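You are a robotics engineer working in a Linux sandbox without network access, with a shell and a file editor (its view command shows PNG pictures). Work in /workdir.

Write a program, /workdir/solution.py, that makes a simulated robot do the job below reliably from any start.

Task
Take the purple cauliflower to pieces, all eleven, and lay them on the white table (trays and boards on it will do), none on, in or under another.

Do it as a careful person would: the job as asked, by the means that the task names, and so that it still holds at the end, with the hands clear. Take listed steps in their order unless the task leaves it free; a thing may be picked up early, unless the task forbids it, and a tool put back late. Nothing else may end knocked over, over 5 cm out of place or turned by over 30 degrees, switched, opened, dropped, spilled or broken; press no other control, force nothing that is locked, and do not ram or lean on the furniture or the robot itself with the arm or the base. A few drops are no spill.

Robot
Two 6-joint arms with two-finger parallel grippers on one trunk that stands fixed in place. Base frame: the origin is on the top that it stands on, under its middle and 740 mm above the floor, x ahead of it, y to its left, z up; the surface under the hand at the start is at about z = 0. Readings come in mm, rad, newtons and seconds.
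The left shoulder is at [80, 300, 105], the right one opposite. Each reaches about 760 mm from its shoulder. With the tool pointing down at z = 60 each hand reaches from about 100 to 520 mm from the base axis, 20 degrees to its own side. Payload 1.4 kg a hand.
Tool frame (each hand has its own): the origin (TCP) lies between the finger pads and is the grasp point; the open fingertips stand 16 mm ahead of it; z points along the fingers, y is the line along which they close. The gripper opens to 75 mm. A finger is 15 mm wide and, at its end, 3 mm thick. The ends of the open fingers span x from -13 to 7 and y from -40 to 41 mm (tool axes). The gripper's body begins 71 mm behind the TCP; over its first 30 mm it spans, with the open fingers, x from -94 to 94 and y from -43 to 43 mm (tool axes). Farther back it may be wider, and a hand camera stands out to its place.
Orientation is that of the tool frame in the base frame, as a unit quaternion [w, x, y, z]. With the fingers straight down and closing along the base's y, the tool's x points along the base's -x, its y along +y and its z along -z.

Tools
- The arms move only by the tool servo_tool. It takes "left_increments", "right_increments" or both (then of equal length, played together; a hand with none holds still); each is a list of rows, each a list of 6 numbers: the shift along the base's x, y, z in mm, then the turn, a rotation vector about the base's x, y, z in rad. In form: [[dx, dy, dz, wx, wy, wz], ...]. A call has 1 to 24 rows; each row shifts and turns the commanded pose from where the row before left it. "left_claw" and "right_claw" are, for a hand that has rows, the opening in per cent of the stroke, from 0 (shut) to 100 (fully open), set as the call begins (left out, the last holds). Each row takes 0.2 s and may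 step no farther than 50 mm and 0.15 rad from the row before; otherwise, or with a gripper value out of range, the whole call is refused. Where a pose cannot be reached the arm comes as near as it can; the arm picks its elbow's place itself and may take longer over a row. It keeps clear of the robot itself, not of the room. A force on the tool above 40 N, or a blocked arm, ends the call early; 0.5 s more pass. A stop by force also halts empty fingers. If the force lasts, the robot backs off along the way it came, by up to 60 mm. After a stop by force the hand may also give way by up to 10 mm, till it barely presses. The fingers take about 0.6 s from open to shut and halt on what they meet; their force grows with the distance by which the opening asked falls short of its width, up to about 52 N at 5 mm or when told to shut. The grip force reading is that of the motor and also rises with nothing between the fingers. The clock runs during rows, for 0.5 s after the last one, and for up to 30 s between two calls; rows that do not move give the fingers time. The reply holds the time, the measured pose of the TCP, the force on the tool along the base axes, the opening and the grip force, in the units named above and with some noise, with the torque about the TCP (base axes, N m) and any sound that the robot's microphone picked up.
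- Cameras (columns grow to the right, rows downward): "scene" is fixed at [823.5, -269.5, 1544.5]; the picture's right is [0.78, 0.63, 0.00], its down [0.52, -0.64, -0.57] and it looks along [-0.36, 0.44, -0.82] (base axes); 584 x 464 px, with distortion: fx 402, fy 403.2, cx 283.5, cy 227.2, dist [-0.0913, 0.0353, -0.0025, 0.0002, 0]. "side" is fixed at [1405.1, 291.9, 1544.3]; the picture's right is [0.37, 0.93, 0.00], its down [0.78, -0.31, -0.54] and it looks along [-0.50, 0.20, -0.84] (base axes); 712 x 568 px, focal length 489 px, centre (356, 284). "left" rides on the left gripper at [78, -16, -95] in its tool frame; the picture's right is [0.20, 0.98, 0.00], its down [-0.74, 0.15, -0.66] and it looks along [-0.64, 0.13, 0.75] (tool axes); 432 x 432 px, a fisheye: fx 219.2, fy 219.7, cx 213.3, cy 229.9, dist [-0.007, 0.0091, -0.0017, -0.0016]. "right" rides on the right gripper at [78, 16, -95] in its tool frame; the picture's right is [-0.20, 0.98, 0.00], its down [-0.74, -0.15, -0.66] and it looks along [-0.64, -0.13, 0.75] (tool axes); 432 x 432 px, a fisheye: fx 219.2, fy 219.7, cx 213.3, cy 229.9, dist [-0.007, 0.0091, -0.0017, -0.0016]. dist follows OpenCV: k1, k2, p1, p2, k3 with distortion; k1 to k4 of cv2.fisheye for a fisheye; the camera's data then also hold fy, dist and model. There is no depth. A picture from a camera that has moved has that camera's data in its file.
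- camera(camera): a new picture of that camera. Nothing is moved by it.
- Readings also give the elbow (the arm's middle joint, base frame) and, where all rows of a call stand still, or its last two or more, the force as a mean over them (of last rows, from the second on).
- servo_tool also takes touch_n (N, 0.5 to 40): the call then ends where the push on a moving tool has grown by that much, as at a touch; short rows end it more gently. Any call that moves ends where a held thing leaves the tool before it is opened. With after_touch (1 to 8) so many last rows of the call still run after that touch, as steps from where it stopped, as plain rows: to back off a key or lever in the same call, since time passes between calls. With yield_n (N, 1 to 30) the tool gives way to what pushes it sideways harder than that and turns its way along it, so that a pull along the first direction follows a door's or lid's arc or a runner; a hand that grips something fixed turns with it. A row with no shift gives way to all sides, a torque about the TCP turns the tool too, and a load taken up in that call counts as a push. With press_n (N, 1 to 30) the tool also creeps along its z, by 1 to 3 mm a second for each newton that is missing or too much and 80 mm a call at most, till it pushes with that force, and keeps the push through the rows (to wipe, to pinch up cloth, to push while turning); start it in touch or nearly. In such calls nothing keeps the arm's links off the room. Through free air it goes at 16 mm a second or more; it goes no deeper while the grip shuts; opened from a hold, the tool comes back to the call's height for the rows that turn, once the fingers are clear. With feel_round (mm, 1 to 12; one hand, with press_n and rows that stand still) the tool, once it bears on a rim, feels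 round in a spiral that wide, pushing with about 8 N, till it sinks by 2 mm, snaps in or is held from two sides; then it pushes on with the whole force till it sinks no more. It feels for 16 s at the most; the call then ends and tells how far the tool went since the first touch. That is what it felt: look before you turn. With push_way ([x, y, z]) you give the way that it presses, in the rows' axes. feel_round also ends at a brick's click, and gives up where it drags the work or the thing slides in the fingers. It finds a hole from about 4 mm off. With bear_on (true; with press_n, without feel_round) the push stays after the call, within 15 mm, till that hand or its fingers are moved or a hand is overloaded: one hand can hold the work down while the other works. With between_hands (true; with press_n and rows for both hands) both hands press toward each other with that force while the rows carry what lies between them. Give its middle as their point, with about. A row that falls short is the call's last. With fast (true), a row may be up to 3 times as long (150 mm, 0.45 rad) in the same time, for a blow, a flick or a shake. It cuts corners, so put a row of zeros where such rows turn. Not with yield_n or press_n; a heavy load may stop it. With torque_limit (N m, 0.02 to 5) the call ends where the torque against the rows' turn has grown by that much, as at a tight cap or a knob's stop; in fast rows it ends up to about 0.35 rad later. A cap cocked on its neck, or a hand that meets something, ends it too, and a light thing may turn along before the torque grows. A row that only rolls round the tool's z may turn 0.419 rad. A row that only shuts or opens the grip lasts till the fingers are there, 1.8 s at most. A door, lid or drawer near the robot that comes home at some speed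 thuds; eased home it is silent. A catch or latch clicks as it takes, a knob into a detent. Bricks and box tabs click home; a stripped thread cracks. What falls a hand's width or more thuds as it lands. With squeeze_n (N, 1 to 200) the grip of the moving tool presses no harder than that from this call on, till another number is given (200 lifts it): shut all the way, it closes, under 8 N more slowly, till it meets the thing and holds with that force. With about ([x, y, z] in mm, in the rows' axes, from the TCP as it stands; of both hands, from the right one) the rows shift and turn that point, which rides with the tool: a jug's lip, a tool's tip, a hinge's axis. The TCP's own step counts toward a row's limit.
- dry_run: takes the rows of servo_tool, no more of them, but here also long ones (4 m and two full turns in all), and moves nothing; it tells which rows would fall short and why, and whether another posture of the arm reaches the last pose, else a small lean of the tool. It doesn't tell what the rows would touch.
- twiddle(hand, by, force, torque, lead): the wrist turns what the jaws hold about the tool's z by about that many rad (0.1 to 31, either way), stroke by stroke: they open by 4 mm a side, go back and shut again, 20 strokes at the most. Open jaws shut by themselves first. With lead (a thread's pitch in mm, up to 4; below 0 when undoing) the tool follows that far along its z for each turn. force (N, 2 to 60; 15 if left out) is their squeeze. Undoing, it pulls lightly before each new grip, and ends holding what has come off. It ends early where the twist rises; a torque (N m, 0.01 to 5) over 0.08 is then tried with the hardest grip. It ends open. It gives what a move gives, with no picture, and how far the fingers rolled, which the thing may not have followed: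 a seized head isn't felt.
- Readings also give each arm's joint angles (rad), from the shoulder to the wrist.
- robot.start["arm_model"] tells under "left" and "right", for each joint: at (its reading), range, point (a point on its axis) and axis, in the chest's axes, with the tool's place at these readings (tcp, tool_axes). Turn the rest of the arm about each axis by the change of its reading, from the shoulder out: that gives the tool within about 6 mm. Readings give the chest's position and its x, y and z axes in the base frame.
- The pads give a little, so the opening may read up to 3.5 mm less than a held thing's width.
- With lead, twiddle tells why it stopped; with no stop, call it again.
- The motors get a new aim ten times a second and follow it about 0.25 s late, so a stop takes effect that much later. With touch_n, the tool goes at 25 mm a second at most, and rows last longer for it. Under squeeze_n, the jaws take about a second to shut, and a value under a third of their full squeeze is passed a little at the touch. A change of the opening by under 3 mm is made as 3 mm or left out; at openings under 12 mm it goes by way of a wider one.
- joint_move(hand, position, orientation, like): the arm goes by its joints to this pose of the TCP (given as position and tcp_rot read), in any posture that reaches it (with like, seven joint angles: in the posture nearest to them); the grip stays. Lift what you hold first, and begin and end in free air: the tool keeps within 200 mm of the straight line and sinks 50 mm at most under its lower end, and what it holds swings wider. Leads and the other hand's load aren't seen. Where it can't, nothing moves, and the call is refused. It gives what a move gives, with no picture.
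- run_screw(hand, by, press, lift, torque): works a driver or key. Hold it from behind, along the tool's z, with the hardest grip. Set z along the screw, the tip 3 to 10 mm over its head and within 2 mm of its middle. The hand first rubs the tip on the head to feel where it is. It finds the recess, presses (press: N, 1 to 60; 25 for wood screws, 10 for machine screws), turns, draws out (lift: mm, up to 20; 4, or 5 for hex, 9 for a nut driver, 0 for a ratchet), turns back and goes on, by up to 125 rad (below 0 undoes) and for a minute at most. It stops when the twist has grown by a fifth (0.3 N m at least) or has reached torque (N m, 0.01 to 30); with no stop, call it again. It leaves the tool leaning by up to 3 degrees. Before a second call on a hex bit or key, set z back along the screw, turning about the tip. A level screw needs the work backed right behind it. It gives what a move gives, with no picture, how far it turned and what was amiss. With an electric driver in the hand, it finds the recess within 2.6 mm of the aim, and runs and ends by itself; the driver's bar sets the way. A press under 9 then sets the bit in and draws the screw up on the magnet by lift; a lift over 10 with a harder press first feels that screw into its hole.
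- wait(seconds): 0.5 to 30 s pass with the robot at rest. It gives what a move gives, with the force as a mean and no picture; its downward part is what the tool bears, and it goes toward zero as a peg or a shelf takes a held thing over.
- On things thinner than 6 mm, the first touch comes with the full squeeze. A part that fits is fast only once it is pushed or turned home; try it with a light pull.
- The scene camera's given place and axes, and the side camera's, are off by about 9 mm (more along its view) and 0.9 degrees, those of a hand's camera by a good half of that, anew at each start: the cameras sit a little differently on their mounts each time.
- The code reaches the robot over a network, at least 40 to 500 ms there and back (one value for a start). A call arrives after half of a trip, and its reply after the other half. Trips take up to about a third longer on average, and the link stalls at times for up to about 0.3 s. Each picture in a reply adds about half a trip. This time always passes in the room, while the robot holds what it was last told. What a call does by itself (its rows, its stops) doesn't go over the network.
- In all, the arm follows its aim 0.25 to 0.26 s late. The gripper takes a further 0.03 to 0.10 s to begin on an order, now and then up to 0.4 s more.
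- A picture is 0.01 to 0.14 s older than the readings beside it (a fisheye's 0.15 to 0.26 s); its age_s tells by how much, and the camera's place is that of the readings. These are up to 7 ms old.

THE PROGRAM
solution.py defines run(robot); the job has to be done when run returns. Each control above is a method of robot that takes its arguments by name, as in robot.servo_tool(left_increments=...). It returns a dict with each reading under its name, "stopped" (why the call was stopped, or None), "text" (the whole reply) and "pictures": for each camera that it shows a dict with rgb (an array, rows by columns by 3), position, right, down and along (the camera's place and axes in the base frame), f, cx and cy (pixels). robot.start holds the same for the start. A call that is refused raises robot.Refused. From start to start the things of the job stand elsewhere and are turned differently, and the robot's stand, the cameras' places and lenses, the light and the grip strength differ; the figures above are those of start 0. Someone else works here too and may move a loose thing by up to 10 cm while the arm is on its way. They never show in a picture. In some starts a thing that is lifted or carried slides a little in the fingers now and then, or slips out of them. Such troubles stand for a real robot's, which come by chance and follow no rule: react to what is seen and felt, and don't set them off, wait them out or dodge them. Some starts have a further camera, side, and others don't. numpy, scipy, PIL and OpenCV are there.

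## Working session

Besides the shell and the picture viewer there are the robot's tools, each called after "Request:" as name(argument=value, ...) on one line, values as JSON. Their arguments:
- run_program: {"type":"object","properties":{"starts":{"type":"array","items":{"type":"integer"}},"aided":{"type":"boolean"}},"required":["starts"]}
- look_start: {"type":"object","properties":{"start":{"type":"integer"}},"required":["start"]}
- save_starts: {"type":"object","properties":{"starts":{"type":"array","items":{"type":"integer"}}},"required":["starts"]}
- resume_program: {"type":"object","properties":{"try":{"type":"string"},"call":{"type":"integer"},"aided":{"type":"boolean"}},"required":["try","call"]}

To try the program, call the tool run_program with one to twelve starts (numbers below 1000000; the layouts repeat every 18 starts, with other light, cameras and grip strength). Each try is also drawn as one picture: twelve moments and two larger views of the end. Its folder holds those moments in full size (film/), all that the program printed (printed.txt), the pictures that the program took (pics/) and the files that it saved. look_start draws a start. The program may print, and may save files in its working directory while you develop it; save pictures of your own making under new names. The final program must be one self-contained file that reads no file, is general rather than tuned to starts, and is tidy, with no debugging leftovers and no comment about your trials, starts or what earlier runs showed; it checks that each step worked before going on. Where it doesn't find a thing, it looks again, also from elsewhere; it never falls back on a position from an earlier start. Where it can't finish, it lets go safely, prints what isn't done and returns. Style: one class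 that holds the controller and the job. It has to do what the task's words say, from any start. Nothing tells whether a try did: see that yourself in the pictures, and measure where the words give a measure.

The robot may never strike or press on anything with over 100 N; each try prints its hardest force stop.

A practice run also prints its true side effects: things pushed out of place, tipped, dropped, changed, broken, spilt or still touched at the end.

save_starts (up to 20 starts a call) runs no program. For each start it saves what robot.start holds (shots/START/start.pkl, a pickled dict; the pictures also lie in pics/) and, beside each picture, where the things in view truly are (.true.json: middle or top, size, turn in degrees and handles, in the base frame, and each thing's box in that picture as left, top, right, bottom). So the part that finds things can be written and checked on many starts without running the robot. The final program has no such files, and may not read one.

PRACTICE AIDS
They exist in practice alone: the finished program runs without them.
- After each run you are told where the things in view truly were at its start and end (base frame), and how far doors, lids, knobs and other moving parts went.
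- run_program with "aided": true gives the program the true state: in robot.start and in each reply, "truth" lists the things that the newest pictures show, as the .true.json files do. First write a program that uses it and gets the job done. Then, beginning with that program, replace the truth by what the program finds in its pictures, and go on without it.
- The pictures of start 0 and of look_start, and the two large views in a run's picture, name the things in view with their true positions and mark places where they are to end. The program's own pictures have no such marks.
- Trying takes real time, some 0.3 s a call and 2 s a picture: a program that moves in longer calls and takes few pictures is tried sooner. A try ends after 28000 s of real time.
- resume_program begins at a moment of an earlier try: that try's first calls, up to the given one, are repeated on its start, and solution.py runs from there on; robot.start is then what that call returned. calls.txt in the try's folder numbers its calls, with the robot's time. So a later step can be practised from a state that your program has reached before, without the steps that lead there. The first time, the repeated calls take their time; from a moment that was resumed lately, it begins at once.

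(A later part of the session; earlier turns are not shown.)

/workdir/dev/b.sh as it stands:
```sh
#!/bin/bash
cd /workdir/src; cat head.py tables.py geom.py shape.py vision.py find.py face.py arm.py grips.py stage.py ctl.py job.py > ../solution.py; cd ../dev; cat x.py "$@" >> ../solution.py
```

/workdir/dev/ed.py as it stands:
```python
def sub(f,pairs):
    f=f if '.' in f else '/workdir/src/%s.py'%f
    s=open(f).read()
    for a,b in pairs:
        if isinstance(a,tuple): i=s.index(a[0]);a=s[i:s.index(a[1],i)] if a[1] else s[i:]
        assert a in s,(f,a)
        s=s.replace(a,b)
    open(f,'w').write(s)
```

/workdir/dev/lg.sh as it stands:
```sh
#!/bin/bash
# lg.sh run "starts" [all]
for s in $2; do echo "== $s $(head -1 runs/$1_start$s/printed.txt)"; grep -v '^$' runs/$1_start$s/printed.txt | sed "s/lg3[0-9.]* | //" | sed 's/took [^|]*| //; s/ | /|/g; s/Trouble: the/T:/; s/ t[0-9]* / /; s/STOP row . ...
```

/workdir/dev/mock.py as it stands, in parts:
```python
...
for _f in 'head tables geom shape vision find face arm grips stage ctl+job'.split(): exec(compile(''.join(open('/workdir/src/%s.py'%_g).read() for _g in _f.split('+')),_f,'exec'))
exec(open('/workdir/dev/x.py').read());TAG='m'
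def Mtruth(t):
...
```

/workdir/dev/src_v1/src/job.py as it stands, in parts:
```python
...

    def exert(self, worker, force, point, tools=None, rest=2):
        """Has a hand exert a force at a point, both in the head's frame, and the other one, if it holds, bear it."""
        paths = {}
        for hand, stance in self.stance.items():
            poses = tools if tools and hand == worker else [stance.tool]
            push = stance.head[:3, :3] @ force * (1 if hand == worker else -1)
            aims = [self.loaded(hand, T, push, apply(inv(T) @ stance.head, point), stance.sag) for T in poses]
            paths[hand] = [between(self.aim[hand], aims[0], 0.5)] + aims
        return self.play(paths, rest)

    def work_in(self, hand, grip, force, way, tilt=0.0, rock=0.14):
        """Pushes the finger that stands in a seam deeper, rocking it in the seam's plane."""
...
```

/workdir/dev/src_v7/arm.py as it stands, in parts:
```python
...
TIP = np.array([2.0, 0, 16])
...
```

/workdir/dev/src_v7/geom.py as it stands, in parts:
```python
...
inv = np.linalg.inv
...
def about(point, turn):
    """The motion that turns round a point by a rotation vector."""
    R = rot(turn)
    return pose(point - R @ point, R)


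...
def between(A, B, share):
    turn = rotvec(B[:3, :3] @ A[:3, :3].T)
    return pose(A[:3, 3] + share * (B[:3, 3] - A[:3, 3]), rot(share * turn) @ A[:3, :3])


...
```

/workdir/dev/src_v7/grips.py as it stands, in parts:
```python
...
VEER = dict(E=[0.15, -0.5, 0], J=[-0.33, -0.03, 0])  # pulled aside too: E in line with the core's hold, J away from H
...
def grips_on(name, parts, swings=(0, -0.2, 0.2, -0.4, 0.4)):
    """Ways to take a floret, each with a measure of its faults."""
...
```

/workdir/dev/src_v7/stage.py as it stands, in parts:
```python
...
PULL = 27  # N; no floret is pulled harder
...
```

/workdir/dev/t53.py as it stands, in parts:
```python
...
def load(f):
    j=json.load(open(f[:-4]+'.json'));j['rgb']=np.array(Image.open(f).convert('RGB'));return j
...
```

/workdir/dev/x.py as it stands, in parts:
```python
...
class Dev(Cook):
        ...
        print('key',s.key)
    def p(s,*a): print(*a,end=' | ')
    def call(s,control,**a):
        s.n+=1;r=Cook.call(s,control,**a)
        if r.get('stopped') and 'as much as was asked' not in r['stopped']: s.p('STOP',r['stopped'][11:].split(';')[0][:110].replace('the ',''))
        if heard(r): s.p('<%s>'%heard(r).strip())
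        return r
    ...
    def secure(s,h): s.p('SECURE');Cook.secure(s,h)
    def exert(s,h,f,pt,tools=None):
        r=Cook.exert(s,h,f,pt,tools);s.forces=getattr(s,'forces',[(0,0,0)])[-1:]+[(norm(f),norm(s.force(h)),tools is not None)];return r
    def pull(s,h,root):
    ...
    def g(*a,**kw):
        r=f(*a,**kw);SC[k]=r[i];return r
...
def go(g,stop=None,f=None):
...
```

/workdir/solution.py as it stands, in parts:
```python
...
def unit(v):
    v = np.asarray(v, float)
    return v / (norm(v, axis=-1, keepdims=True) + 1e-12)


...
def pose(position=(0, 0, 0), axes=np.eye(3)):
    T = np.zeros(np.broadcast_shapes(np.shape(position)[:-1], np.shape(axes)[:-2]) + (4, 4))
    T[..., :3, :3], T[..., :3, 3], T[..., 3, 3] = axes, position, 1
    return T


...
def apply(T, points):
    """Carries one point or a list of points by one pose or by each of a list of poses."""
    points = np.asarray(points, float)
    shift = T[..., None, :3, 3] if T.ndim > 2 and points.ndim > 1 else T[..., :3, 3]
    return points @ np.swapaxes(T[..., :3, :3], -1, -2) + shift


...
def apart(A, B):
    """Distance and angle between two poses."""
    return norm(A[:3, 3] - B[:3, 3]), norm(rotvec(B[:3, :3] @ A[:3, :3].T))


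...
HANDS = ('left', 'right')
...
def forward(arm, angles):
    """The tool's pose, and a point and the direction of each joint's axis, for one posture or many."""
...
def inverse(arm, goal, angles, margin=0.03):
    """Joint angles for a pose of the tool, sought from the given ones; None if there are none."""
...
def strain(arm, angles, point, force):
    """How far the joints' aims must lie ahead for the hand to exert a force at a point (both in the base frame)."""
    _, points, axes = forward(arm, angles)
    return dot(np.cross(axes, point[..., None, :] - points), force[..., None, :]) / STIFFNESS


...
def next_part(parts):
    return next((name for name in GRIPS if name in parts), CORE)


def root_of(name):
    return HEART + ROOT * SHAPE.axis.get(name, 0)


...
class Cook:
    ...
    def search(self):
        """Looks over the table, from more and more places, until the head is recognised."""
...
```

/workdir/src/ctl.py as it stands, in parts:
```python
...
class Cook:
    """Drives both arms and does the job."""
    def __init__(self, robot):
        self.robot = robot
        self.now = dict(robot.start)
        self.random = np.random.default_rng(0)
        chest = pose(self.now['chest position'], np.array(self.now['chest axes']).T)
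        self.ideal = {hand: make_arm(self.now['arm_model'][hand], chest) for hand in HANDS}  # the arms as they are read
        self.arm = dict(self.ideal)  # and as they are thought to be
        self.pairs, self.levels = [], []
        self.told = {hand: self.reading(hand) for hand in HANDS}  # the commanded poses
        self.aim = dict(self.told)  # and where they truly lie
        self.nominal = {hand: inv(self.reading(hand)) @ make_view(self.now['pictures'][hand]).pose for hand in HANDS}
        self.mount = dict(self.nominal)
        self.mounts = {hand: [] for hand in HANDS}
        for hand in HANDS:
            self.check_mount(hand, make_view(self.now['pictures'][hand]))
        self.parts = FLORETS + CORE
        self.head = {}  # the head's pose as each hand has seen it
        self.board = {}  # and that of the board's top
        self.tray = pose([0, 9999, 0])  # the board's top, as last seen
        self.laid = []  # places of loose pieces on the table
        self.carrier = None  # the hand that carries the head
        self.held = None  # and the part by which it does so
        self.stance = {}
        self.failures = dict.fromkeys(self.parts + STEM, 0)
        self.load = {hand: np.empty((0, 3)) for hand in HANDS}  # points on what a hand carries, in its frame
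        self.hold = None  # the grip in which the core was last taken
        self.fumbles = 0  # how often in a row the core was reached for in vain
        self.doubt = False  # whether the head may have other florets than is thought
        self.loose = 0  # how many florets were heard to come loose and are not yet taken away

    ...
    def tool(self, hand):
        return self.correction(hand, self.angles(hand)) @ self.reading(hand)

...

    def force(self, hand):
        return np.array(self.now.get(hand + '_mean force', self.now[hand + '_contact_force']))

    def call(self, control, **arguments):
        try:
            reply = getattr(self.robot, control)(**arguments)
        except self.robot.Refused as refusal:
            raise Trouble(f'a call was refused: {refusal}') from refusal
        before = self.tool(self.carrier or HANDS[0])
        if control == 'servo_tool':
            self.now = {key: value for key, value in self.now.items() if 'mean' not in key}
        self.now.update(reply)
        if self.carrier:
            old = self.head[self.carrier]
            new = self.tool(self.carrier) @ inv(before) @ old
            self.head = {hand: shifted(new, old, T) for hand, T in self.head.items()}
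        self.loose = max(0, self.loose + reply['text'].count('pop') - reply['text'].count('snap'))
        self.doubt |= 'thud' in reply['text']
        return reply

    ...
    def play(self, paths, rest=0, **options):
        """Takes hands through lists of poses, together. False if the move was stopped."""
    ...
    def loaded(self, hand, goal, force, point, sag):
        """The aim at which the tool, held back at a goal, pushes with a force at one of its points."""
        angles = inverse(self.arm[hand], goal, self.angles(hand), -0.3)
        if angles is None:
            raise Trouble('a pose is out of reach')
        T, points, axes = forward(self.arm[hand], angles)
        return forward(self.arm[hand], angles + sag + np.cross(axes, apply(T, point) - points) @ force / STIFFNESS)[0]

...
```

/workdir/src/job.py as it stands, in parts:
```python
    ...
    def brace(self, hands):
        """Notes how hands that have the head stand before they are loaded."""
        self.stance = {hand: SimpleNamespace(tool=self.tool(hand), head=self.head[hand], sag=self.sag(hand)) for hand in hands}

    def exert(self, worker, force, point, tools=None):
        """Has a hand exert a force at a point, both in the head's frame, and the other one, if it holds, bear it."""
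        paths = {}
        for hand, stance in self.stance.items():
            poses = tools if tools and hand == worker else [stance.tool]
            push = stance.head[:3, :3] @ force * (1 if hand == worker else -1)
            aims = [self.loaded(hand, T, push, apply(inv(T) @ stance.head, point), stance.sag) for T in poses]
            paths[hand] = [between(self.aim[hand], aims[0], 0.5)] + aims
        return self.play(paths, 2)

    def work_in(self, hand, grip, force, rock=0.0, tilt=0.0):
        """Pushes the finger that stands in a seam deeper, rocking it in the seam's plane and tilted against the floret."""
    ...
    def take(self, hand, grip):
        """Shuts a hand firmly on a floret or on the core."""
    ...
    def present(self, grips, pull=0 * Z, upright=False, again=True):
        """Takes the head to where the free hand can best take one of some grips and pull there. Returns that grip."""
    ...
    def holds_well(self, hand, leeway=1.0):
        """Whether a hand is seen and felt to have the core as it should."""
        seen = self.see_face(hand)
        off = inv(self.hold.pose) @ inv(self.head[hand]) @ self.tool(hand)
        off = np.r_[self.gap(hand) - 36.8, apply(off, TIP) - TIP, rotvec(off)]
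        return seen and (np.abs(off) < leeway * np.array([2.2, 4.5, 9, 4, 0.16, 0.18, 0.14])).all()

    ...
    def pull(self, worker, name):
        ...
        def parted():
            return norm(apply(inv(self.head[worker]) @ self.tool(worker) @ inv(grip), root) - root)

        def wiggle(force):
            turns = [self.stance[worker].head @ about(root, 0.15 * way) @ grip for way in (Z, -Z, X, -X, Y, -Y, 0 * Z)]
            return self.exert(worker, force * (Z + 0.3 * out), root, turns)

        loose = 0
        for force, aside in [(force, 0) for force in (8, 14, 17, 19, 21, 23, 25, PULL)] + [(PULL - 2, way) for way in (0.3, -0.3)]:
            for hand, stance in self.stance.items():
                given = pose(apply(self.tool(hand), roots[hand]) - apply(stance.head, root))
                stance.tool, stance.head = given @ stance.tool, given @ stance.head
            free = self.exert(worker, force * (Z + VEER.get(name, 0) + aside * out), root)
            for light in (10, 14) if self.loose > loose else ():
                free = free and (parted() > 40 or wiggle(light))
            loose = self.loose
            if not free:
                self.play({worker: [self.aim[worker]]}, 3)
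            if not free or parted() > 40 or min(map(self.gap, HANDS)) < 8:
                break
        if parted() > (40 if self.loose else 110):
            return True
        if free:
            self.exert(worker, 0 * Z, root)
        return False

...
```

```bash
cd /workdir; cat > dev/t41.py <<'E'
import pickle,re,glob,sys
exec(open('solution.py').read().split('import pickle,time')[0])
np.set_printoptions(suppress=True,precision=2,linewidth=200)
rows=[]
for b in sys.argv[1:]:
  for d in sorted(glob.glob(f'runs/{b}_start*')):
    txt=open(d+'/printed.txt').read();key=txt.split()[1]
    try: F=pickle.load(open(f'tmp/b{b}/f_{key}.pkl','rb'))
    except Exception: continue
    arms=pickle.load(open(sorted(glob.glob(f'dev/st/{key}_*.pkl'))[-1],'rb'))['ideal']
    L=[(int(m.group(1)),m.group(0)) for m in re.finditer(r'^@(\d+) .*$',txt,re.M)]
    for (a,l),(z,_) in zip(L,L[1:]):
        m=re.search(r'pull (True|False) F(\d+)',l)
        if not m or 'wig' in l: continue
        rs=[r for r in F if a<r['n']<=z and r['carrier'] and r['h']!=r['carrier'] and not r['k'].get('count') and not r['k'].get('face')]
        if not rs: continue
        r=rs[-1];name=next_part(r['parts']);H=r['new'];f=int(m.group(2))
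        for h in HANDS:
            q=r['q'][h];s=1 if h==r['h'] else -1
            if s>0:
                q2=inverse(arms[h],forward(arms[h],q)[0]@pose(10*Z),q);q=q if q2 is None else q2
            dq=strain(arms[h],q[None],apply(H,root_of(name))[None],(s*H[:3,:3]@Z*f)[None])[0]
            A,B=forward(arms[h],q)[0],forward(arms[h],q+dq)[0]
            rows.append((d[5:],name,h[0],f,f'({h} hand): arm was blocked' in l,q,dq,apart(A,B)))
print(len(rows))
for r in rows:
    if r[4]: print('B',*r[:4],r[5],r[6],'%.0f %.2f'%r[7])
ok=[r for r in rows if not r[4]]
for r in sorted(ok,key=lambda r:r[5][1])[:16]: print('ok',*r[:4],r[5],r[6],'%.0f %.2f'%r[7])
print('128 ok');
for r in ok:
    if '128' in r[0] and r[2]=='r': print('ok',*r[:4],r[5],r[6],'%.0f %.2f'%r[7])
E
python3 dev/t41.py 150 151 153
```

```text
634
B 150_start102 I l 21 [ 0.41 -0.11  2.2  -0.07  0.86  0.28] [-0.09  0.05  0.02  0.    0.35 -0.15] 107 0.44
B 151_start116 H l 21 [ 0.4  -0.45  1.99  0.5   0.59  0.99] [ 0.03 -0.07 -0.09 -0.2  -0.26  0.11] 101 0.39
B 153_start128 J r 22 [ 0.03 -0.06  2.02  0.26  0.75  1.76] [-0.05 -0.04 -0.1  -0.39  0.11  0.05] 124 0.52
B 153_start128 H r 17 [ 0.52 -0.43  2.68 -0.83  0.71 -0.33] [-0.07 -0.02 -0.06 -0.19  0.3  -0.15] 112 0.52
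B 153_start128 H r 17 [ 0.48 -0.47  2.69 -0.82  0.72 -0.28] [-0.07 -0.01 -0.05 -0.17  0.3  -0.15] 107 0.51
B 153_start128 H r 19 [ 0.51 -0.3   2.72 -1.02  0.7  -0.31] [-0.08 -0.02 -0.07 -0.21  0.33 -0.16] 126 0.58
B 153_start128 H r 17 [ 0.56 -0.35  2.71 -0.99  0.75 -0.3 ] [-0.07 -0.02 -0.06 -0.18  0.3  -0.15] 113 0.52
B 153_start128 H r 19 [ 0.52 -0.46  2.72 -0.9   0.81 -0.29] [-0.08 -0.02 -0.06 -0.2   0.33 -0.16] 122 0.57
B 153_start128 H r 19 [ 0.54 -0.42  2.71 -0.91  0.73 -0.33] [-0.08 -0.02 -0.06 -0.21  0.33 -0.17] 126 0.59
B 153_start128 H r 14 [ 0.58 -0.47  2.71 -0.83  0.77 -0.31] [-0.06 -0.01 -0.05 -0.16  0.24 -0.13] 92 0.43
B 153_start128 F r 19 [ 0.5  -0.36  2.01  0.1   0.67  1.04] [ 0.03 -0.08 -0.09 -0.27 -0.15  0.07] 109 0.42
B 153_start128 F r 17 [ 0.71 -0.52  2.69 -0.93  0.74 -0.38] [-0.06 -0.02 -0.06 -0.2   0.29 -0.14] 113 0.52
B 153_start128 F r 17 [ 0.71 -0.5   2.73 -0.96  0.81 -0.4 ] [-0.06 -0.02 -0.06 -0.21  0.29 -0.13] 116 0.52
B 153_start128 F r 14 [ 0.61 -0.47  2.73 -1.01  0.79 -0.41] [-0.05 -0.02 -0.05 -0.17  0.24 -0.1 ] 95 0.43
B 153_start135 C l 21 [ 0.41  0.1   1.98  0.05  0.78 -0.34] [-0.09  0.02 -0.03 -0.23  0.38 -0.11] 131 0.55
ok 151_start119 H r 21 [ 0.37 -0.59  2.69 -0.46  0.79 -0.37] [-0.08 -0.01 -0.06 -0.23  0.39 -0.12] 133 0.61
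ok 150_start106 J l 20 [ 0.6  -0.58  2.53 -1.21  1.19  1.03] [-0.06  0.08  0.06  0.32  0.21 -0.15] 148 0.53
ok 153_start138 H r 21 [ 0.58 -0.57  2.58 -0.9   0.62  1.53] [-0.02  0.09  0.1   0.35 -0.01 -0.05] 108 0.49
ok 151_start114 F r 21 [ 0.43 -0.55  2.43 -0.08  0.75  1.11] [ 0.03 -0.08 -0.1  -0.32 -0.21  0.09] 119 0.49
ok 151_start117 H r 19 [ 0.51 -0.54  2.76 -0.78  0.97 -0.33] [-0.08 -0.02 -0.06 -0.21  0.35 -0.14] 128 0.57
ok 151_start118 H r 21 [ 0.62 -0.52  2.76 -0.67  1.05 -0.26] [-0.09 -0.02 -0.06 -0.2   0.39 -0.11] 131 0.58
ok 153_start138 H l 21 [ 0.52 -0.5   2.07  0.18  0.59  1.05] [ 0.03 -0.08 -0.09 -0.23 -0.2   0.13] 105 0.38
ok 150_start109 F r 21 [ 0.58 -0.5   2.68 -0.8   0.78 -0.42] [-0.08 -0.03 -0.08 -0.25  0.38 -0.1 ] 143 0.62
ok 150_start106 H r 21 [ 0.38 -0.49  2.72 -0.58  0.76 -0.3 ] [-0.08 -0.01 -0.06 -0.22  0.4  -0.07] 132 0.59
ok 150_start110 F r 21 [ 0.46 -0.49  2.16  0.11  0.7   1.04] [ 0.03 -0.08 -0.1  -0.33 -0.16  0.07] 118 0.49
ok 151_start126 H r 21 [ 0.65 -0.48  2.49 -0.98  0.61  1.6 ] [-0.02  0.09  0.1   0.35 -0.03 -0.05] 109 0.50
ok 151_start126 H l 21 [ 0.53 -0.47  1.79  0.67  0.74  0.9 ] [ 0.03 -0.07 -0.09 -0.22 -0.27  0.13] 109 0.40
ok 150_start102 F r 21 [ 0.52 -0.46  2.27 -0.06  0.84  1.17] [ 0.02 -0.08 -0.11 -0.36 -0.13  0.1 ] 137 0.51
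ok 153_start129 F l 23 [ 0.44 -0.45  2.27  0.11  0.66  1.27] [-0.    0.08  0.12  0.36  0.12 -0.09] 121 0.51
ok 153_start134 H r 21 [ 0.56 -0.45  2.69 -0.64  0.87 -0.34] [-0.09 -0.02 -0.07 -0.24  0.37 -0.12] 141 0.62
ok 153_start131 H r 21 [ 0.37 -0.44  2.71 -0.75  0.67 -0.3 ] [-0.08 -0.01 -0.07 -0.21  0.39 -0.13] 133 0.61
128 ok
ok 153_start128 G r 23 [ 1.24 -0.1   2.63 -1.18  2.25 -1.42] [ 0.06 -0.04  0.   -0.1   0.01 -0.03] 34 0.12
ok 153_start128 B r 0 [ 0.85 -0.29  2.19  0.13  1.21 -0.34] [0. 0. 0. 0. 0. 0.] 0 0.00
ok 153_start128 I r 19 [ 1.22  0.27  2.39 -1.23  2.4  -1.01] [ 0.04 -0.05 -0.   -0.11  0.09 -0.06] 39 0.13
ok 153_start128 J r 24 [0.04 0.01 2.01 0.24 0.69 1.81] [-0.06 -0.04 -0.1  -0.4   0.14  0.05] 127 0.55
ok 153_start128 H r 21 [ 0.5  -0.32  2.42 -0.34  0.63 -0.41] [-0.08 -0.   -0.06 -0.25  0.36 -0.17] 133 0.62
ok 153_start128 E r 19 [ 0.72 -0.4   2.64 -0.67  0.62 -0.84] [-0.01 -0.06 -0.04 -0.19 -0.04 -0.03] 76 0.32
ok 153_start128 F r 23 [ 0.43 -0.28  2.21 -0.06  0.66  1.58] [-0.02 -0.07 -0.12 -0.38  0.04  0.06] 125 0.53
ok 153_start128 C r 21 [0.15 0.32 1.89 0.66 0.42 1.91] [ 0.07 -0.02  0.05  0.23 -0.16 -0.05] 56 0.28
ok 153_start128 A r 23 [0.39 0.21 2.14 0.55 0.42 1.98] [ 0.07 -0.03  0.05  0.23 -0.21 -0.07] 61 0.30
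```

```bash
cd /workdir; grep -n "self.force(" src/*.py; cat > dev/f4.py <<'E'
TAG='j'
def step(s,worker,force,point,ramp,rest,dither=0):
    paths={}
    for hand,st in s.stance.items():
        push=st.head[:3,:3]@force*(1 if hand==worker else -1)
        aim=s.loaded(hand,st.tool,push,apply(inv(st.tool)@st.head,point),st.sag)
        paths[hand]=[between(s.aim[hand],aim,(i+1)/ramp) for i in range(ramp)]
        if dither: paths[hand]+=[aim@about(TIP,dither*Z),aim@about(TIP,-dither*Z),aim]
    return s.play(paths,rest)
def run(robot):
    VERB[0]=1;g=Dev(robot,'d219_385')
    def f():
        g.holds_well('left');g.take('right',g.present(grips_on('H',g.parts),PULL*Z));root=root_of('H')
        for rep in range(2):
          for ramp,rest,dither in ((2,2,0),(4,0,0),(2,0,0),(1,0,0),(2,0,0.05)):
            g.brace(HANDS);print('\n',ramp,rest,dither,end=': ')
            roots={hand:apply(inv(st.tool)@st.head,root) for hand,st in g.stance.items()}
            for force in (8,14,17,18,19):
                for hand,st in g.stance.items():
                    given=pose(apply(g.tool(hand),roots[hand])-apply(st.head,root));st.tool,st.head=given@st.tool,given@st.head
                t=g.now['time'];a=g.tool('right');ok=step(g,'right',force*Z,root,ramp,rest,dither);g.p(force,'%.1fs %.1fmm'%(g.now['time']-t,apart(a,g.tool('right'))[0]))
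                if not ok or g.loose: break
            if ok: step(g,'right',0*Z,root,2,2)
            if g.loose: return
    go(g,None,f)
E
bash dev/b.sh f4.py
```

```text
(no output)
```

Request:
resume_program(try="runs/153_start128", call=385)

```text
start 128: the program ran to its end; ended at 1000 s after 31 calls; force stops 0; side effects: cf core is still touched; floret p5 is still touched; floret p8 is still touched; floret p8 does not stay where it was left; picture: runs/155_start128/film.png
truly, at the start (base frame, mm): white table top [345.0, -31.0, 0.0], turned 90.0 degrees; purple cauliflower middle [202.0, -36.0, 31.0], turned 114.0 degrees; purple floret middle [177.0, 21.0, 30.0], turned 114.0 degrees; purple floret middle [183.0, 11.0, 55.0], turned 114.0 degrees; purple floret middle [204.0, 20.0, 33.0], turned 114.0 degrees; purple floret middle [193.0, -13.0, 71.0], turned 114.0 degrees; purple floret middle [213.0, 0.0, 56.0], turned 114.0 degrees; purple floret middle [228.0, 3.0, 32.0], turned 114.0 degrees; purple floret middle [210.0, -35.0, 67.0], turned 114.0 degrees; purple floret middle [234.0, -23.0, 38.0], turned 114.0 degrees; purple floret middle [213.0, -52.0, 55.0], turned 114.0 degrees; purple floret middle [231.0, -44.0, 35.0], turned 114.0 degrees; yellow parts board middle [210.0, -9.0, 6.0], turned -66.0 degrees
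truly, at the end (base frame, mm): white table top [345.0, -31.0, 0.0], turned 90.0 degrees; purple cauliflower middle [321.0, 46.0, 156.0], turned 27.0 degrees; purple floret middle [343.0, 57.0, 99.0], turned 27.0 degrees; purple floret middle [400.0, -197.0, 26.0], turned -58.0 degrees; purple floret middle [340.0, 31.0, 106.0], turned 27.0 degrees; purple floret middle [443.0, 226.0, 20.0], turned 172.0 degrees; purple floret middle [353.0, 24.0, 133.0], turned 27.0 degrees; purple floret middle [328.0, 12.0, 125.0], turned 27.0 degrees; purple floret middle [495.0, -197.0, 13.0], turned -13.0 degrees; purple floret middle [361.0, -1.0, 186.0], turned 21.0 degrees; purple floret middle [529.0, -118.0, 14.0], turned 171.0 degrees; purple floret middle [578.0, -166.0, 8.0], turned 13.0 degrees; yellow parts board middle [210.0, -9.0, 6.0], turned -66.0 degrees
```

```bash
cd /workdir; grep -v '^$' runs/155_start128/printed.txt | cut -c1-420
```

```text
key d219r
hold 0.63 -1,-1,0 -4,1,0° g36.0 | st9 318,51,174 up0.4 | Hr f0.0 s1 | -7,-44,5/-8,-45,50 g41 | g37 | 
 2 2 0: 8 1.7s 4.8mm | 14 1.6s 3.3mm | 17 1.7s 2.0mm | STOP row 4 (right hand): arm was blocked | 18 2.2s 6.7mm | 
 4 0 0: 8 1.7s 2.2mm | 14 1.6s 3.3mm | 17 1.7s 3.8mm | <pop> | 18 1.7s 117.8mm | 
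END @416 t1000 cpu5 ACEFHK
```

```bash
cd /workdir; sed -i 's/for force in (8,14,17,18,19):/for force in (8,14,15,15,15.5,16):/; s/((2,2,0),(4,0,0),(2,0,0),(1,0,0),(2,0,0.05))/((2,2,0),(4,0,0),(2,0,0),(2,1,0),(2,0,0.05))/; s/for rep in range(2)/for rep in range(3)/' dev/f4.py; bash dev/b.sh f4.py
```

```text
(no output)
```

Request:
resume_program(try="runs/153_start128", call=385)

```text
start 128: the program ran to its end; ended at 1033 s after 52 calls; force stops 0; side effects: cf core is still touched; floret p5 is still touched; floret p8 is still touched; picture: runs/156_start128/film.png
truly, at the start (base frame, mm): white table top [345.0, -31.0, 0.0], turned 90.0 degrees; purple cauliflower middle [202.0, -36.0, 31.0], turned 114.0 degrees; purple floret middle [177.0, 21.0, 30.0], turned 114.0 degrees; purple floret middle [183.0, 11.0, 55.0], turned 114.0 degrees; purple floret middle [204.0, 20.0, 33.0], turned 114.0 degrees; purple floret middle [193.0, -13.0, 71.0], turned 114.0 degrees; purple floret middle [213.0, 0.0, 56.0], turned 114.0 degrees; purple floret middle [228.0, 3.0, 32.0], turned 114.0 degrees; purple floret middle [210.0, -35.0, 67.0], turned 114.0 degrees; purple floret middle [234.0, -23.0, 38.0], turned 114.0 degrees; purple floret middle [213.0, -52.0, 55.0], turned 114.0 degrees; purple floret middle [231.0, -44.0, 35.0], turned 114.0 degrees; yellow parts board middle [210.0, -9.0, 6.0], turned -66.0 degrees
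truly, at the end (base frame, mm): white table top [345.0, -31.0, 0.0], turned 90.0 degrees; purple cauliflower middle [309.0, 43.0, 148.0], turned 21.0 degrees; purple floret middle [332.0, 52.0, 91.0], turned 21.0 degrees; purple floret middle [400.0, -197.0, 26.0], turned -58.0 degrees; purple floret middle [329.0, 26.0, 99.0], turned 21.0 degrees; purple floret middle [443.0, 226.0, 20.0], turned 172.0 degrees; purple floret middle [341.0, 20.0, 127.0], turned 21.0 degrees; purple floret middle [317.0, 7.0, 118.0], turned 21.0 degrees; purple floret middle [495.0, -197.0, 13.0], turned -13.0 degrees; purple floret middle [378.0, -12.0, 172.0], turned 23.0 degrees; purple floret middle [529.0, -118.0, 14.0], turned 171.0 degrees; purple floret middle [578.0, -166.0, 8.0], turned 13.0 degrees; yellow parts board middle [210.0, -9.0, 6.0], turned -66.0 degrees
```

```bash
cd /workdir; grep -v '^$' runs/156_start128/printed.txt | sed 's/ 1\.[0-9]s//g; s/(right hand): arm was //' | cut -c1-420
```

```text
key d219r
hold 0.63 -1,-1,0 -4,1,0° g36.0 | st9 317,52,170 up0.4 | Hr f0.0 s1 | -7,-42,4/-7,-42,48 g40 | g37 | 
 2 2 0: 8 5.5mm | 14 3.6mm | 15 1.6mm | 15 1.1mm | 15.5 0.6mm | 16 0.8mm | 
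 4 0 0: 8 3.6mm | 14 3.0mm | 15 1.4mm | 15 0.6mm | 15.5 1.8mm | 16 0.3mm | 
 2 0 0: 8 3.2mm | 14 2.7mm | 15 1.8mm | 15 1.5mm | 15.5 1.2mm | 16 1.2mm | 
 2 1 0: 8 3.5mm | 14 3.1mm | 15 2.8mm | 15 1.7mm | 15.5 0.3mm | 16 0.8mm | 
 2 0 0.05: 8 3.5mm | 14 3.3mm | 15 1.6mm | <pop> | 15 118.0mm | 
END @437 t1032 cpu5 ACEFHK
```

```bash
cd /workdir; python3 - <<'E'
import sys;sys.path.insert(0,'dev')
from ed import sub
sub('job',[
("def exert(self, worker, force, point, tools=None):","def exert(self, worker, force, point, tools=None, rest=2):"),
("        return self.play(paths, 2)\n\n    def work_in","        return self.play(paths, rest)\n\n    def work_in"),
('''        def wiggle(force):
            turns = [self.stance[worker].head @ about(root, 0.15 * way) @ grip for way in (Z, -Z, X, -X, Y, -Y, 0 * Z)]
            return self.exert(worker, force * (Z + 0.3 * out), root, turns)
''','''        def wiggle(force, angle, rest):
            turns = [self.stance[worker].head @ about(root, angle * way) @ grip for way in (Z, -Z, X, -X, Y, -Y, 0 * Z)]
            return self.exert(worker, force, root, turns, rest)
'''),
('''            free = self.exert(worker, force * (Z + VEER.get(name, 0) + aside * out), root)
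''','''            way = Z + VEER.get(name, 0) + aside * out
            free = wiggle(force * way, 0.05, 0) if self.balked and force > 10 else self.exert(worker, force * way, root)
'''),
("parted() > 40 or wiggle(light))","parted() > 40 or wiggle(light * (Z + 0.3 * out), 0.15, 2))"),
('''        if parted() > (40 if self.loose else 110):
''','''        self.balked = not (free or self.balked) and min(map(self.gap, HANDS)) > 8
        if parted() > (40 if self.loose else 110):
'''),
])
sub('ctl',[
("        self.doubt = False  # whether","        self.balked = False  # whether an arm was blocked in the last steady pull, so that the next one should rock\n        self.doubt = False  # whether"),
(("    def force(self, hand):","    def call("),""),
('''        if control == 'servo_tool':
            self.now = {key: value for key, value in self.now.items() if 'mean' not in key}
''',''),
])
sub('dev/x.py',[
("    def p(s,*a)","    balked=False\n    def force(s,h): return np.array(s.now.get(h+'_mean force',s.now[h+'_contact_force']))\n    def p(s,*a)"),
("def exert(s,h,f,pt,tools=None):\n        r=Cook.exert(s,h,f,pt,tools)","def exert(s,h,f,pt,tools=None,rest=2):\n        r=Cook.exert(s,h,f,pt,tools,rest)"),
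])
E
cat > dev/f4.py <<'E'
TAG='j'
_pull=Dev.pull
def pull(s,h,name):
    s.balked=True;return _pull(s,h,name)
Dev.pull=pull
def run(robot):
    VERB[0]=1;g=Dev(robot,'d219_385');n=sum(g.failures.values());g.failures['H']=0
    go(g,lambda s:sum(s.failures.values())>n+4 or s.parts=='K')
E
bash dev/b.sh f4.py
```

```text
(no output)
```

Request:
resume_program(try="runs/153_start128", call=385)

```text
start 128: the program ran to its end; ended at 1408 s after 197 calls; force stops 0; side effects: cf core is still touched; picture: runs/157_start128/film.png
truly, at the start (base frame, mm): white table top [345.0, -31.0, 0.0], turned 90.0 degrees; purple cauliflower middle [202.0, -36.0, 31.0], turned 114.0 degrees; purple floret middle [177.0, 21.0, 30.0], turned 114.0 degrees; purple floret middle [183.0, 11.0, 55.0], turned 114.0 degrees; purple floret middle [204.0, 20.0, 33.0], turned 114.0 degrees; purple floret middle [193.0, -13.0, 71.0], turned 114.0 degrees; purple floret middle [213.0, 0.0, 56.0], turned 114.0 degrees; purple floret middle [228.0, 3.0, 32.0], turned 114.0 degrees; purple floret middle [210.0, -35.0, 67.0], turned 114.0 degrees; purple floret middle [234.0, -23.0, 38.0], turned 114.0 degrees; purple floret middle [213.0, -52.0, 55.0], turned 114.0 degrees; purple floret middle [231.0, -44.0, 35.0], turned 114.0 degrees; yellow parts board middle [210.0, -9.0, 6.0], turned -66.0 degrees
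truly, at the end (base frame, mm): white table top [345.0, -31.0, 0.0], turned 90.0 degrees; purple cauliflower middle [393.0, 83.0, 115.0], turned -65.0 degrees; purple floret middle [222.0, -52.0, 34.0], turned -164.0 degrees; purple floret middle [400.0, -197.0, 26.0], turned -58.0 degrees; purple floret middle [390.0, -60.0, 26.0], turned -159.0 degrees; purple floret middle [443.0, 226.0, 20.0], turned 172.0 degrees; purple floret middle [305.0, -129.0, 16.0], turned -99.0 degrees; purple floret middle [509.0, -15.0, 27.0], turned 24.0 degrees; purple floret middle [495.0, -197.0, 13.0], turned -13.0 degrees; purple floret middle [285.0, -232.0, 13.0], turned -50.0 degrees; purple floret middle [529.0, -118.0, 14.0], turned 171.0 degrees; purple floret middle [578.0, -166.0, 8.0], turned 13.0 degrees; yellow parts board middle [210.0, -9.0, 6.0], turned -66.0 degrees
```

```bash
cd /workdir; W=300 bash dev/lg.sh 157 128 all
```

```text
== 128 key d219r
key d219r
@385 ACEFHK: hold 0.63 -1,-1,0 -4,1,0° g36.0|st8 300,23,171 up0.3|Hr f0.0 s1|-2,-46,5/-2,-46,50 g42|g38|BLOCKEDr|pull False F19 (17:6) wig g38,36|T: floret does not come off
@417 ACEFHK: INSPECT|hold 0.50 -1,0,0 -7,1,1° g35.8|st0 326,2,90 up0.9|0.56|
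@423 ACEFHK: hold 0.61 -1,0,0 -6,1,-1° g35.8|st8 305,50,171 up0.4|Hr f0.0 s1|-3,-45,5/-2,-45,49 g40|g38|<pop>|+F21 (19:6) wig g37,36|lay 283,-255|
@458 ACEFK: hold 0.51 -1,1,0 -6,2,-1° g35.5|st5 277,77,191 up0.6|Er f0.4 s1|4,-48,39/33,-26,46 g34|<pop>|g29|+F10 (9:1) wig g29,36|new 480,-151|lay 304,-146|
@487 ACFK: hold 0.78 -1,0,0 -6,2,-1° g35.5|st11 245,17,256 up1.0|Fr f3.5 s-1|r0.37!|17,-46,4/17,-46,37 g30|g29|<pop>|+F21 (19:7) wig g28,36|lay 496,-39|
@518 ACK: hold 0.63 -1,0,1 -6,2,-2° g35.3|st7 420,17,132 up0.0|Cr f0.4 s1|42,-36,3/41,-36,40 g34|g30|<pop>|+F19 (17:7) wig g30,35|lay 390,-90|
@550 AK: hold 0.60 -2,1,-1 -8,3,-2° g35.0|st5 319,39,122 up0.3|Ar f0.0 s1|57,-15,2/57,-15,32 g27|g25|<pop>|+F19 (17:7) wig g25,35|lay 218,-71|
@582 K: 
END @582 cpu36 K
```

```bash
cd /workdir; cat src/face.py; python3 - <<'E'
import cv2
im=cv2.imread('tmp/b153/m_d651.png');print(im.shape);cv2.imwrite('tmp/v.png',im[:540])
E
```

```text
@functools.lru_cache(None)
def face_edges(parts):
    """Points round what is left of the upright cut face and round its hole, the outward direction and a weight for each."""
    drawn = np.zeros((440, 640), np.uint8)
    for corners, value in [(FACE[name], 1) for name in set(parts) & set(FACE)] + [(HOLE, 0)]:
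        drawn = cv2.morphologyEx(drawn, cv2.MORPH_CLOSE, np.ones((5, 5)))
        cv2.fillPoly(drawn, [np.round(4 * (np.reshape(corners, (-1, 2)) + [60, 10])).astype(np.int32)], value)
    rim = np.vstack([ring[::8 if len(ring) > 200 else 5, 0] for ring in cv2.findContours(drawn, cv2.RETR_LIST, cv2.CHAIN_APPROX_NONE)[0]])
    down, right = np.gradient(cv2.GaussianBlur(drawn.astype(np.float32), (0, 0), 3))
    out = -unit(np.c_[sample(right, rim), np.zeros(len(rim)), sample(down, rim)])
    points = np.c_[rim[:, 0] / 4 - 60, np.zeros(len(rim)), rim[:, 1] / 4 - 10]
    return points, out, np.where(norm(points - [-15, 0, 17], axis=1) < 8.5, 1.5, 1)


def track_face(view, T, parts, slack=(10.0, 0.08)):
    """Fits the head's pose in the camera's frame to the edges of its cut face. Returns it, and the share that fits."""
    points, outward, worth = face_edges(parts)
    pit = np.array([[-18.5, 0, 19.7], [-16, 0, 18.7], [-13.5, 0, 17], [-21, 0, 14], [-15, 0, 11], [-5, 0, 11], [-7, 0, 18], [-10, 0, 23]])
    middle, start = points.mean(0), T
    crowns = SHAPE.cells[render(view, T, parts)[2]]
    crowns = crowns[::len(crowns) // 120 + 1]
    purple = cv2.GaussianBlur(np.maximum(view.mask, 0.6 * np.maximum(view.dark, view.fingers)), (0, 0), 1.5)
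    light = cv2.GaussianBlur(np.log(view.soft + 30), (0, 0), 0.8)
    slopes = [np.gradient(light[..., colour])[::-1] for colour in range(3)]
    cream = cv2.GaussianBlur(1 - np.maximum(view.dark, view.purple > 0.11).astype(np.float32), (0, 0), 1.0)

    def rounded(pixels):
        return tuple(np.moveaxis(np.round(pixels).astype(int).clip(0, np.array(light.shape[1::-1]) - 1), -1, 0)[::-1])

    def seen_at(T):
        pixels = project(view, apply(T, points))
        along = unit(project(view, apply(T, points + 0.5 * np.cross(Y, outward))) - pixels)[..., ::-1] * [-1, 1]
        return pixels, along * np.sign(dot(along, project(view, apply(T, points + 0.5 * outward)) - pixels))[..., None]

    def edginess(pixels, out):
        at = rounded(pixels)
        drop = np.array([-right[at] * out[..., 0] - down[at] * out[..., 1] for right, down in slopes])
        twist = np.array([right[at] * out[..., 1] - down[at] * out[..., 0] for right, down in slopes])
        strength = np.maximum(drop - np.abs(twist), -0.5 * drop - np.abs(twist)).max(0).clip(0, None)
        return strength / (strength + 0.02) * cream[rounded(pixels - 2.5 * out)]

    def pit_depth(T):
        level = light[..., 1][rounded(project(view, apply(T, pit)))]
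        return np.clip((np.sort(level[..., 3:])[..., 1] - level[..., :3].mean(-1) - 0.5 * np.ptp(level[..., 3:], axis=-1)) / 0.3, 0, 1)

    def merit(T):
        off = inv(start) @ T
        far = (norm(apply(off, middle) - middle, axis=-1) / slack[0]) ** 2 + (norm(rotvec(off), axis=-1) / slack[1]) ** 2
        crowned = purple[rounded(project(view, apply(T, crowns)))].sum(-1) / (len(crowns) + 20)
        return edginess(*seen_at(T)) @ worth / worth.sum() + 0.15 * pit_depth(T) + 0.3 * crowned - 0.003 * far

    def moved(T, x):
        return T @ pose(x[..., :3]) @ pose(pit[1]) @ pose(axes=rot(x[..., 3:])) @ pose(-pit[1])

    def refined(T):
        for reach in (5, 3, 2):
            pixels, out = seen_at(T)
            steps = np.arange(-reach, reach + 0.1, 0.5)
            profile = edginess(pixels[:, None] + out[:, None] * steps[:, None], out[:, None])
            share = np.clip(profile - 0.8 * profile.max(1, keepdims=True), 0, None) * (np.abs(steps - steps[profile.argmax(1), None]) < 2)
            found, weight = pixels + out * (share @ steps / (share.sum(1) + 1e-9))[:, None], profile.max(1) * worth

            def misses(x):
                miss = dot(project(view, apply(moved(T, x), points)) - found, out)
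                off = inv(start) @ moved(T, x)
                return np.r_[weight * miss / np.sqrt(1 + np.abs(miss)), (apply(off, middle) - middle) / slack[0], rotvec(off) / slack[1]]

            T = moved(T, least_squares(misses, np.zeros(6), x_scale=np.repeat([1, 0.02], 3), max_nfev=8).x)
        return T

    sight = unit(apply(start, pit[1]))
    sides = np.arange(-3 * slack[0] - 6, 3 * slack[0] + 6, 1.0)
    shifted_poses = pose(np.stack(np.meshgrid(sides, sides), -1).reshape(-1, 2) @ frame(sight, Y)[:, :2].T) @ start
    promise = merit(shifted_poses) + 0.3 * pit_depth(shifted_poses)
    random, fits = np.random.default_rng(0), []
    for _ in range(3):
        tried = shifted_poses[promise.argmax(), None]
        promise[norm(shifted_poses[:, :3, 3] - tried[0, :3, 3], axis=1) < 7] = -9
        for spread in (1.3, 0.8, 0.5, 0.3, 0.15):
            x = random.normal(size=(700, 7)) * np.r_[np.full(3, 0.4 + spread / 2), np.full(3, spread * slack[1]), spread * slack[0]]
            parents = np.resize(tried, (700, 4, 4))
            tried = np.vstack([tried, pose(x[:, 6:] * unit(apply(parents, pit[1]))) @ moved(parents, x[:, :6])])
            tried = tried[np.argsort(-merit(tried))[:int(20 * spread)]]
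        fits.append(refined(tried[0]))
    T = max(fits, key=merit)
    covered = sample(view.dark, seen_at(T)[0]).mean()
    return T, float(edginess(*seen_at(T)).mean() / max(0.6, 1 - covered) + 0.1 * (pit_depth(T) - 0.7))
(1080, 1620, 3)
```

View /workdir/tmp/v.png

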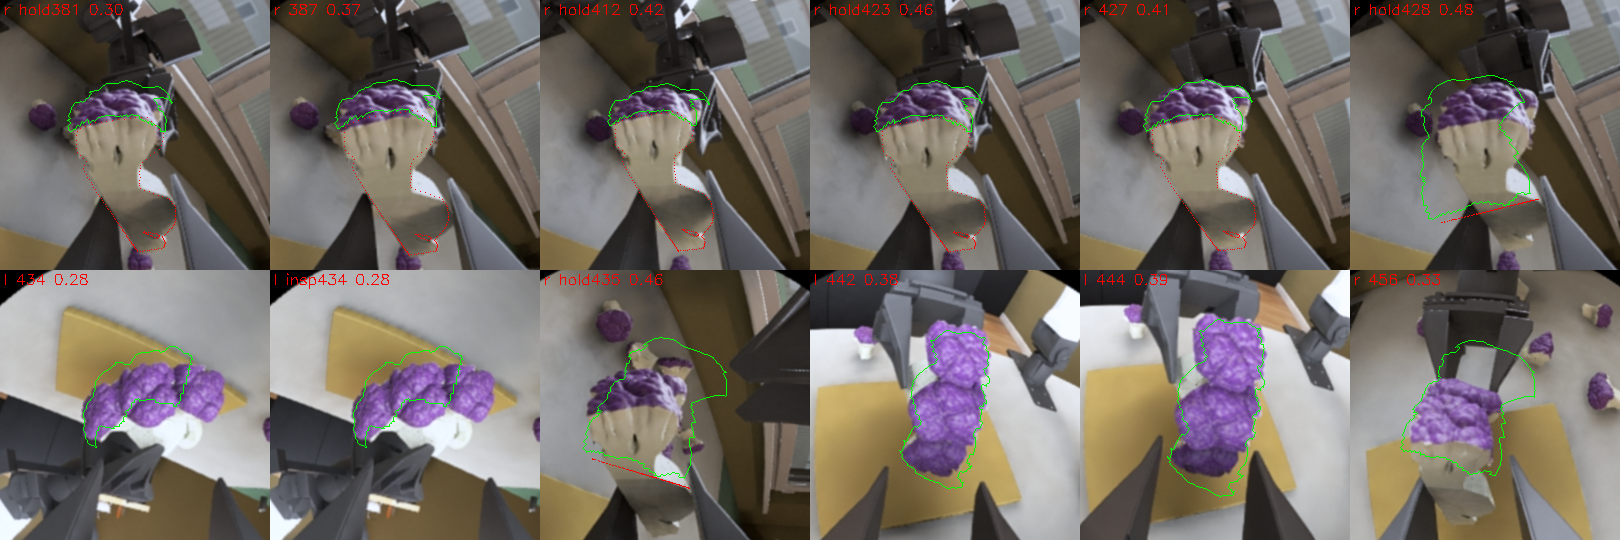

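```bash
cd /workdir; cat > dev/t42.py <<'E'
import pickle,glob,sys,multiprocessing as mp
exec(open('solution.py').read().split('import pickle,time')[0])
np.set_printoptions(suppress=True,precision=2,linewidth=200)
R=[]
for b in (151,153):
  for f in sorted(glob.glob(f'tmp/b{b}/f_*.pkl')):
    for r in pickle.load(open(f,'rb')):
        isface=r['k'].get('face') or (len(r['a'])>1 and r['a'][1]) or unit(apply(inv(r['old']),r['cam'][:3,3])-[15,0,30])[1]>0.55
        if isface: r['key']=f[-9:-4];r['el']=unit(apply(inv(r['new']),r['cam'][:3,3])-[15,0,20])[1];R.append(r)
for h in HANDS:
    el=np.array([r['el'] for r in R if r['good'] and r['h']==h]);sc=np.array([r['score'] for r in R if r['h']==h])
    print(h,len(el),'el',np.percentile(el,[0,1,5,50,95,100]),'score',np.percentile(sc,[0,1,5,20,50,95]))
for r in R:
    if r['good'] and (r['el']<0.3 or r['k'].get('guesses')): print(r['key'],r['n'],r['h'],r['parts'],'el %.2f sc %.2f'%(r['el'],r['score']),np.array(apart(r['old'],r['new'])),bool(r['k'].get('guesses')))
print([ (r['key'],r['n'],r['h'][0],r['parts']) for r in R if not r['good'] and not r['k'].get('guesses')])
E
python3 dev/t42.py
```

```text
left 429 el [0.01 0.38 0.46 0.52 0.75 0.93] score [0.22 0.32 0.43 0.53 0.66 0.85]
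right 104 el [-0.   -0.    0.02  0.52  0.73  0.8 ] score [0.24 0.3  0.33 0.44 0.57 0.85]
d2707 204 left ACEFHJK el 0.53 sc 0.37 [1.08 0.01] True
d2707 211 left ACEFHJK el 0.53 sc 0.43 [7.32 0.05] True
d2707 216 left ACEFHJK el 0.54 sc 0.39 [1.09 0.02] True
d2707 222 left ACEFHJK el 0.55 sc 0.44 [5.51 0.04] True
d4265 206 left ACEFHJK el 0.39 sc 0.39 [10.09  0.16] True
d5269 255 right ACEFHIJK el -0.00 sc 0.51 [6.8  0.39] True
d5269 277 right ACEFHIJK el 0.10 sc 0.62 [9.64 0.19] False
d5683 230 left ACEFHJK el 0.01 sc 0.49 [4.42 0.4 ] False
d3106 215 left ACEFHK el 0.52 sc 0.44 [1.22 0.02] True
_d651 353 right ACFK el -0.00 sc 0.32 [28.22  0.68] True
_d651 356 right ACFK el 0.00 sc 0.43 [22.68  0.67] True
_d651 388 right ACFK el 0.00 sc 0.32 [25.43  0.61] True
_d651 428 right ACFK el 0.00 sc 0.48 [16.53  0.59] True
_d651 435 right ACFK el 0.00 sc 0.46 [16.83  0.53] False
_d651 457 right ACFK el 0.31 sc 0.48 [29.43  0.48] True
[('d2707', 203, 'l', 'ACEFHJK'), ('d2707', 210, 'l', 'ACEFHJK'), ('d2707', 215, 'l', 'ACEFHJK'), ('d2707', 221, 'l', 'ACEFHJK'), ('d4265', 205, 'l', 'ACEFHJK'), ('d5269', 254, 'r', 'ACEFHIJK'), ('d5683', 244, 'l', 'ACEFHJK'), ('d6123', 193, 'l', 'ACEFHJK'), ('d6123', 206, 'l', 'ACEFHJK'), ('d6123', 234, 'l', 'ACEFHJK'), ('d6123', 296, 'l', 'ACEFHJK'), ('d6123', 418, 'l', 'ACEFHJK'), ('d3106', 214, 'l', 'ACEFHK'), ('d5004', 224, 'l', 'ACEFHK'), ('d5792', 221, 'l', 'ACEFHK'), ('_d651', 293, 'r', 'ACFK'), ('_d651', 315, 'r', 'ACFK'), ('_d651', 352, 'r', 'ACFK'), ('_d651', 355, 'r', 'ACFK'), ('_d651', 380, 'r', 'ACFK'), ('_d651', 387, 'r', 'ACFK'), ('_d651', 427, 'r', 'ACFK'), ('_d651', 456, 'r', 'ACFK'), ('_d651', 508, 'r', 'ACFK')]
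```

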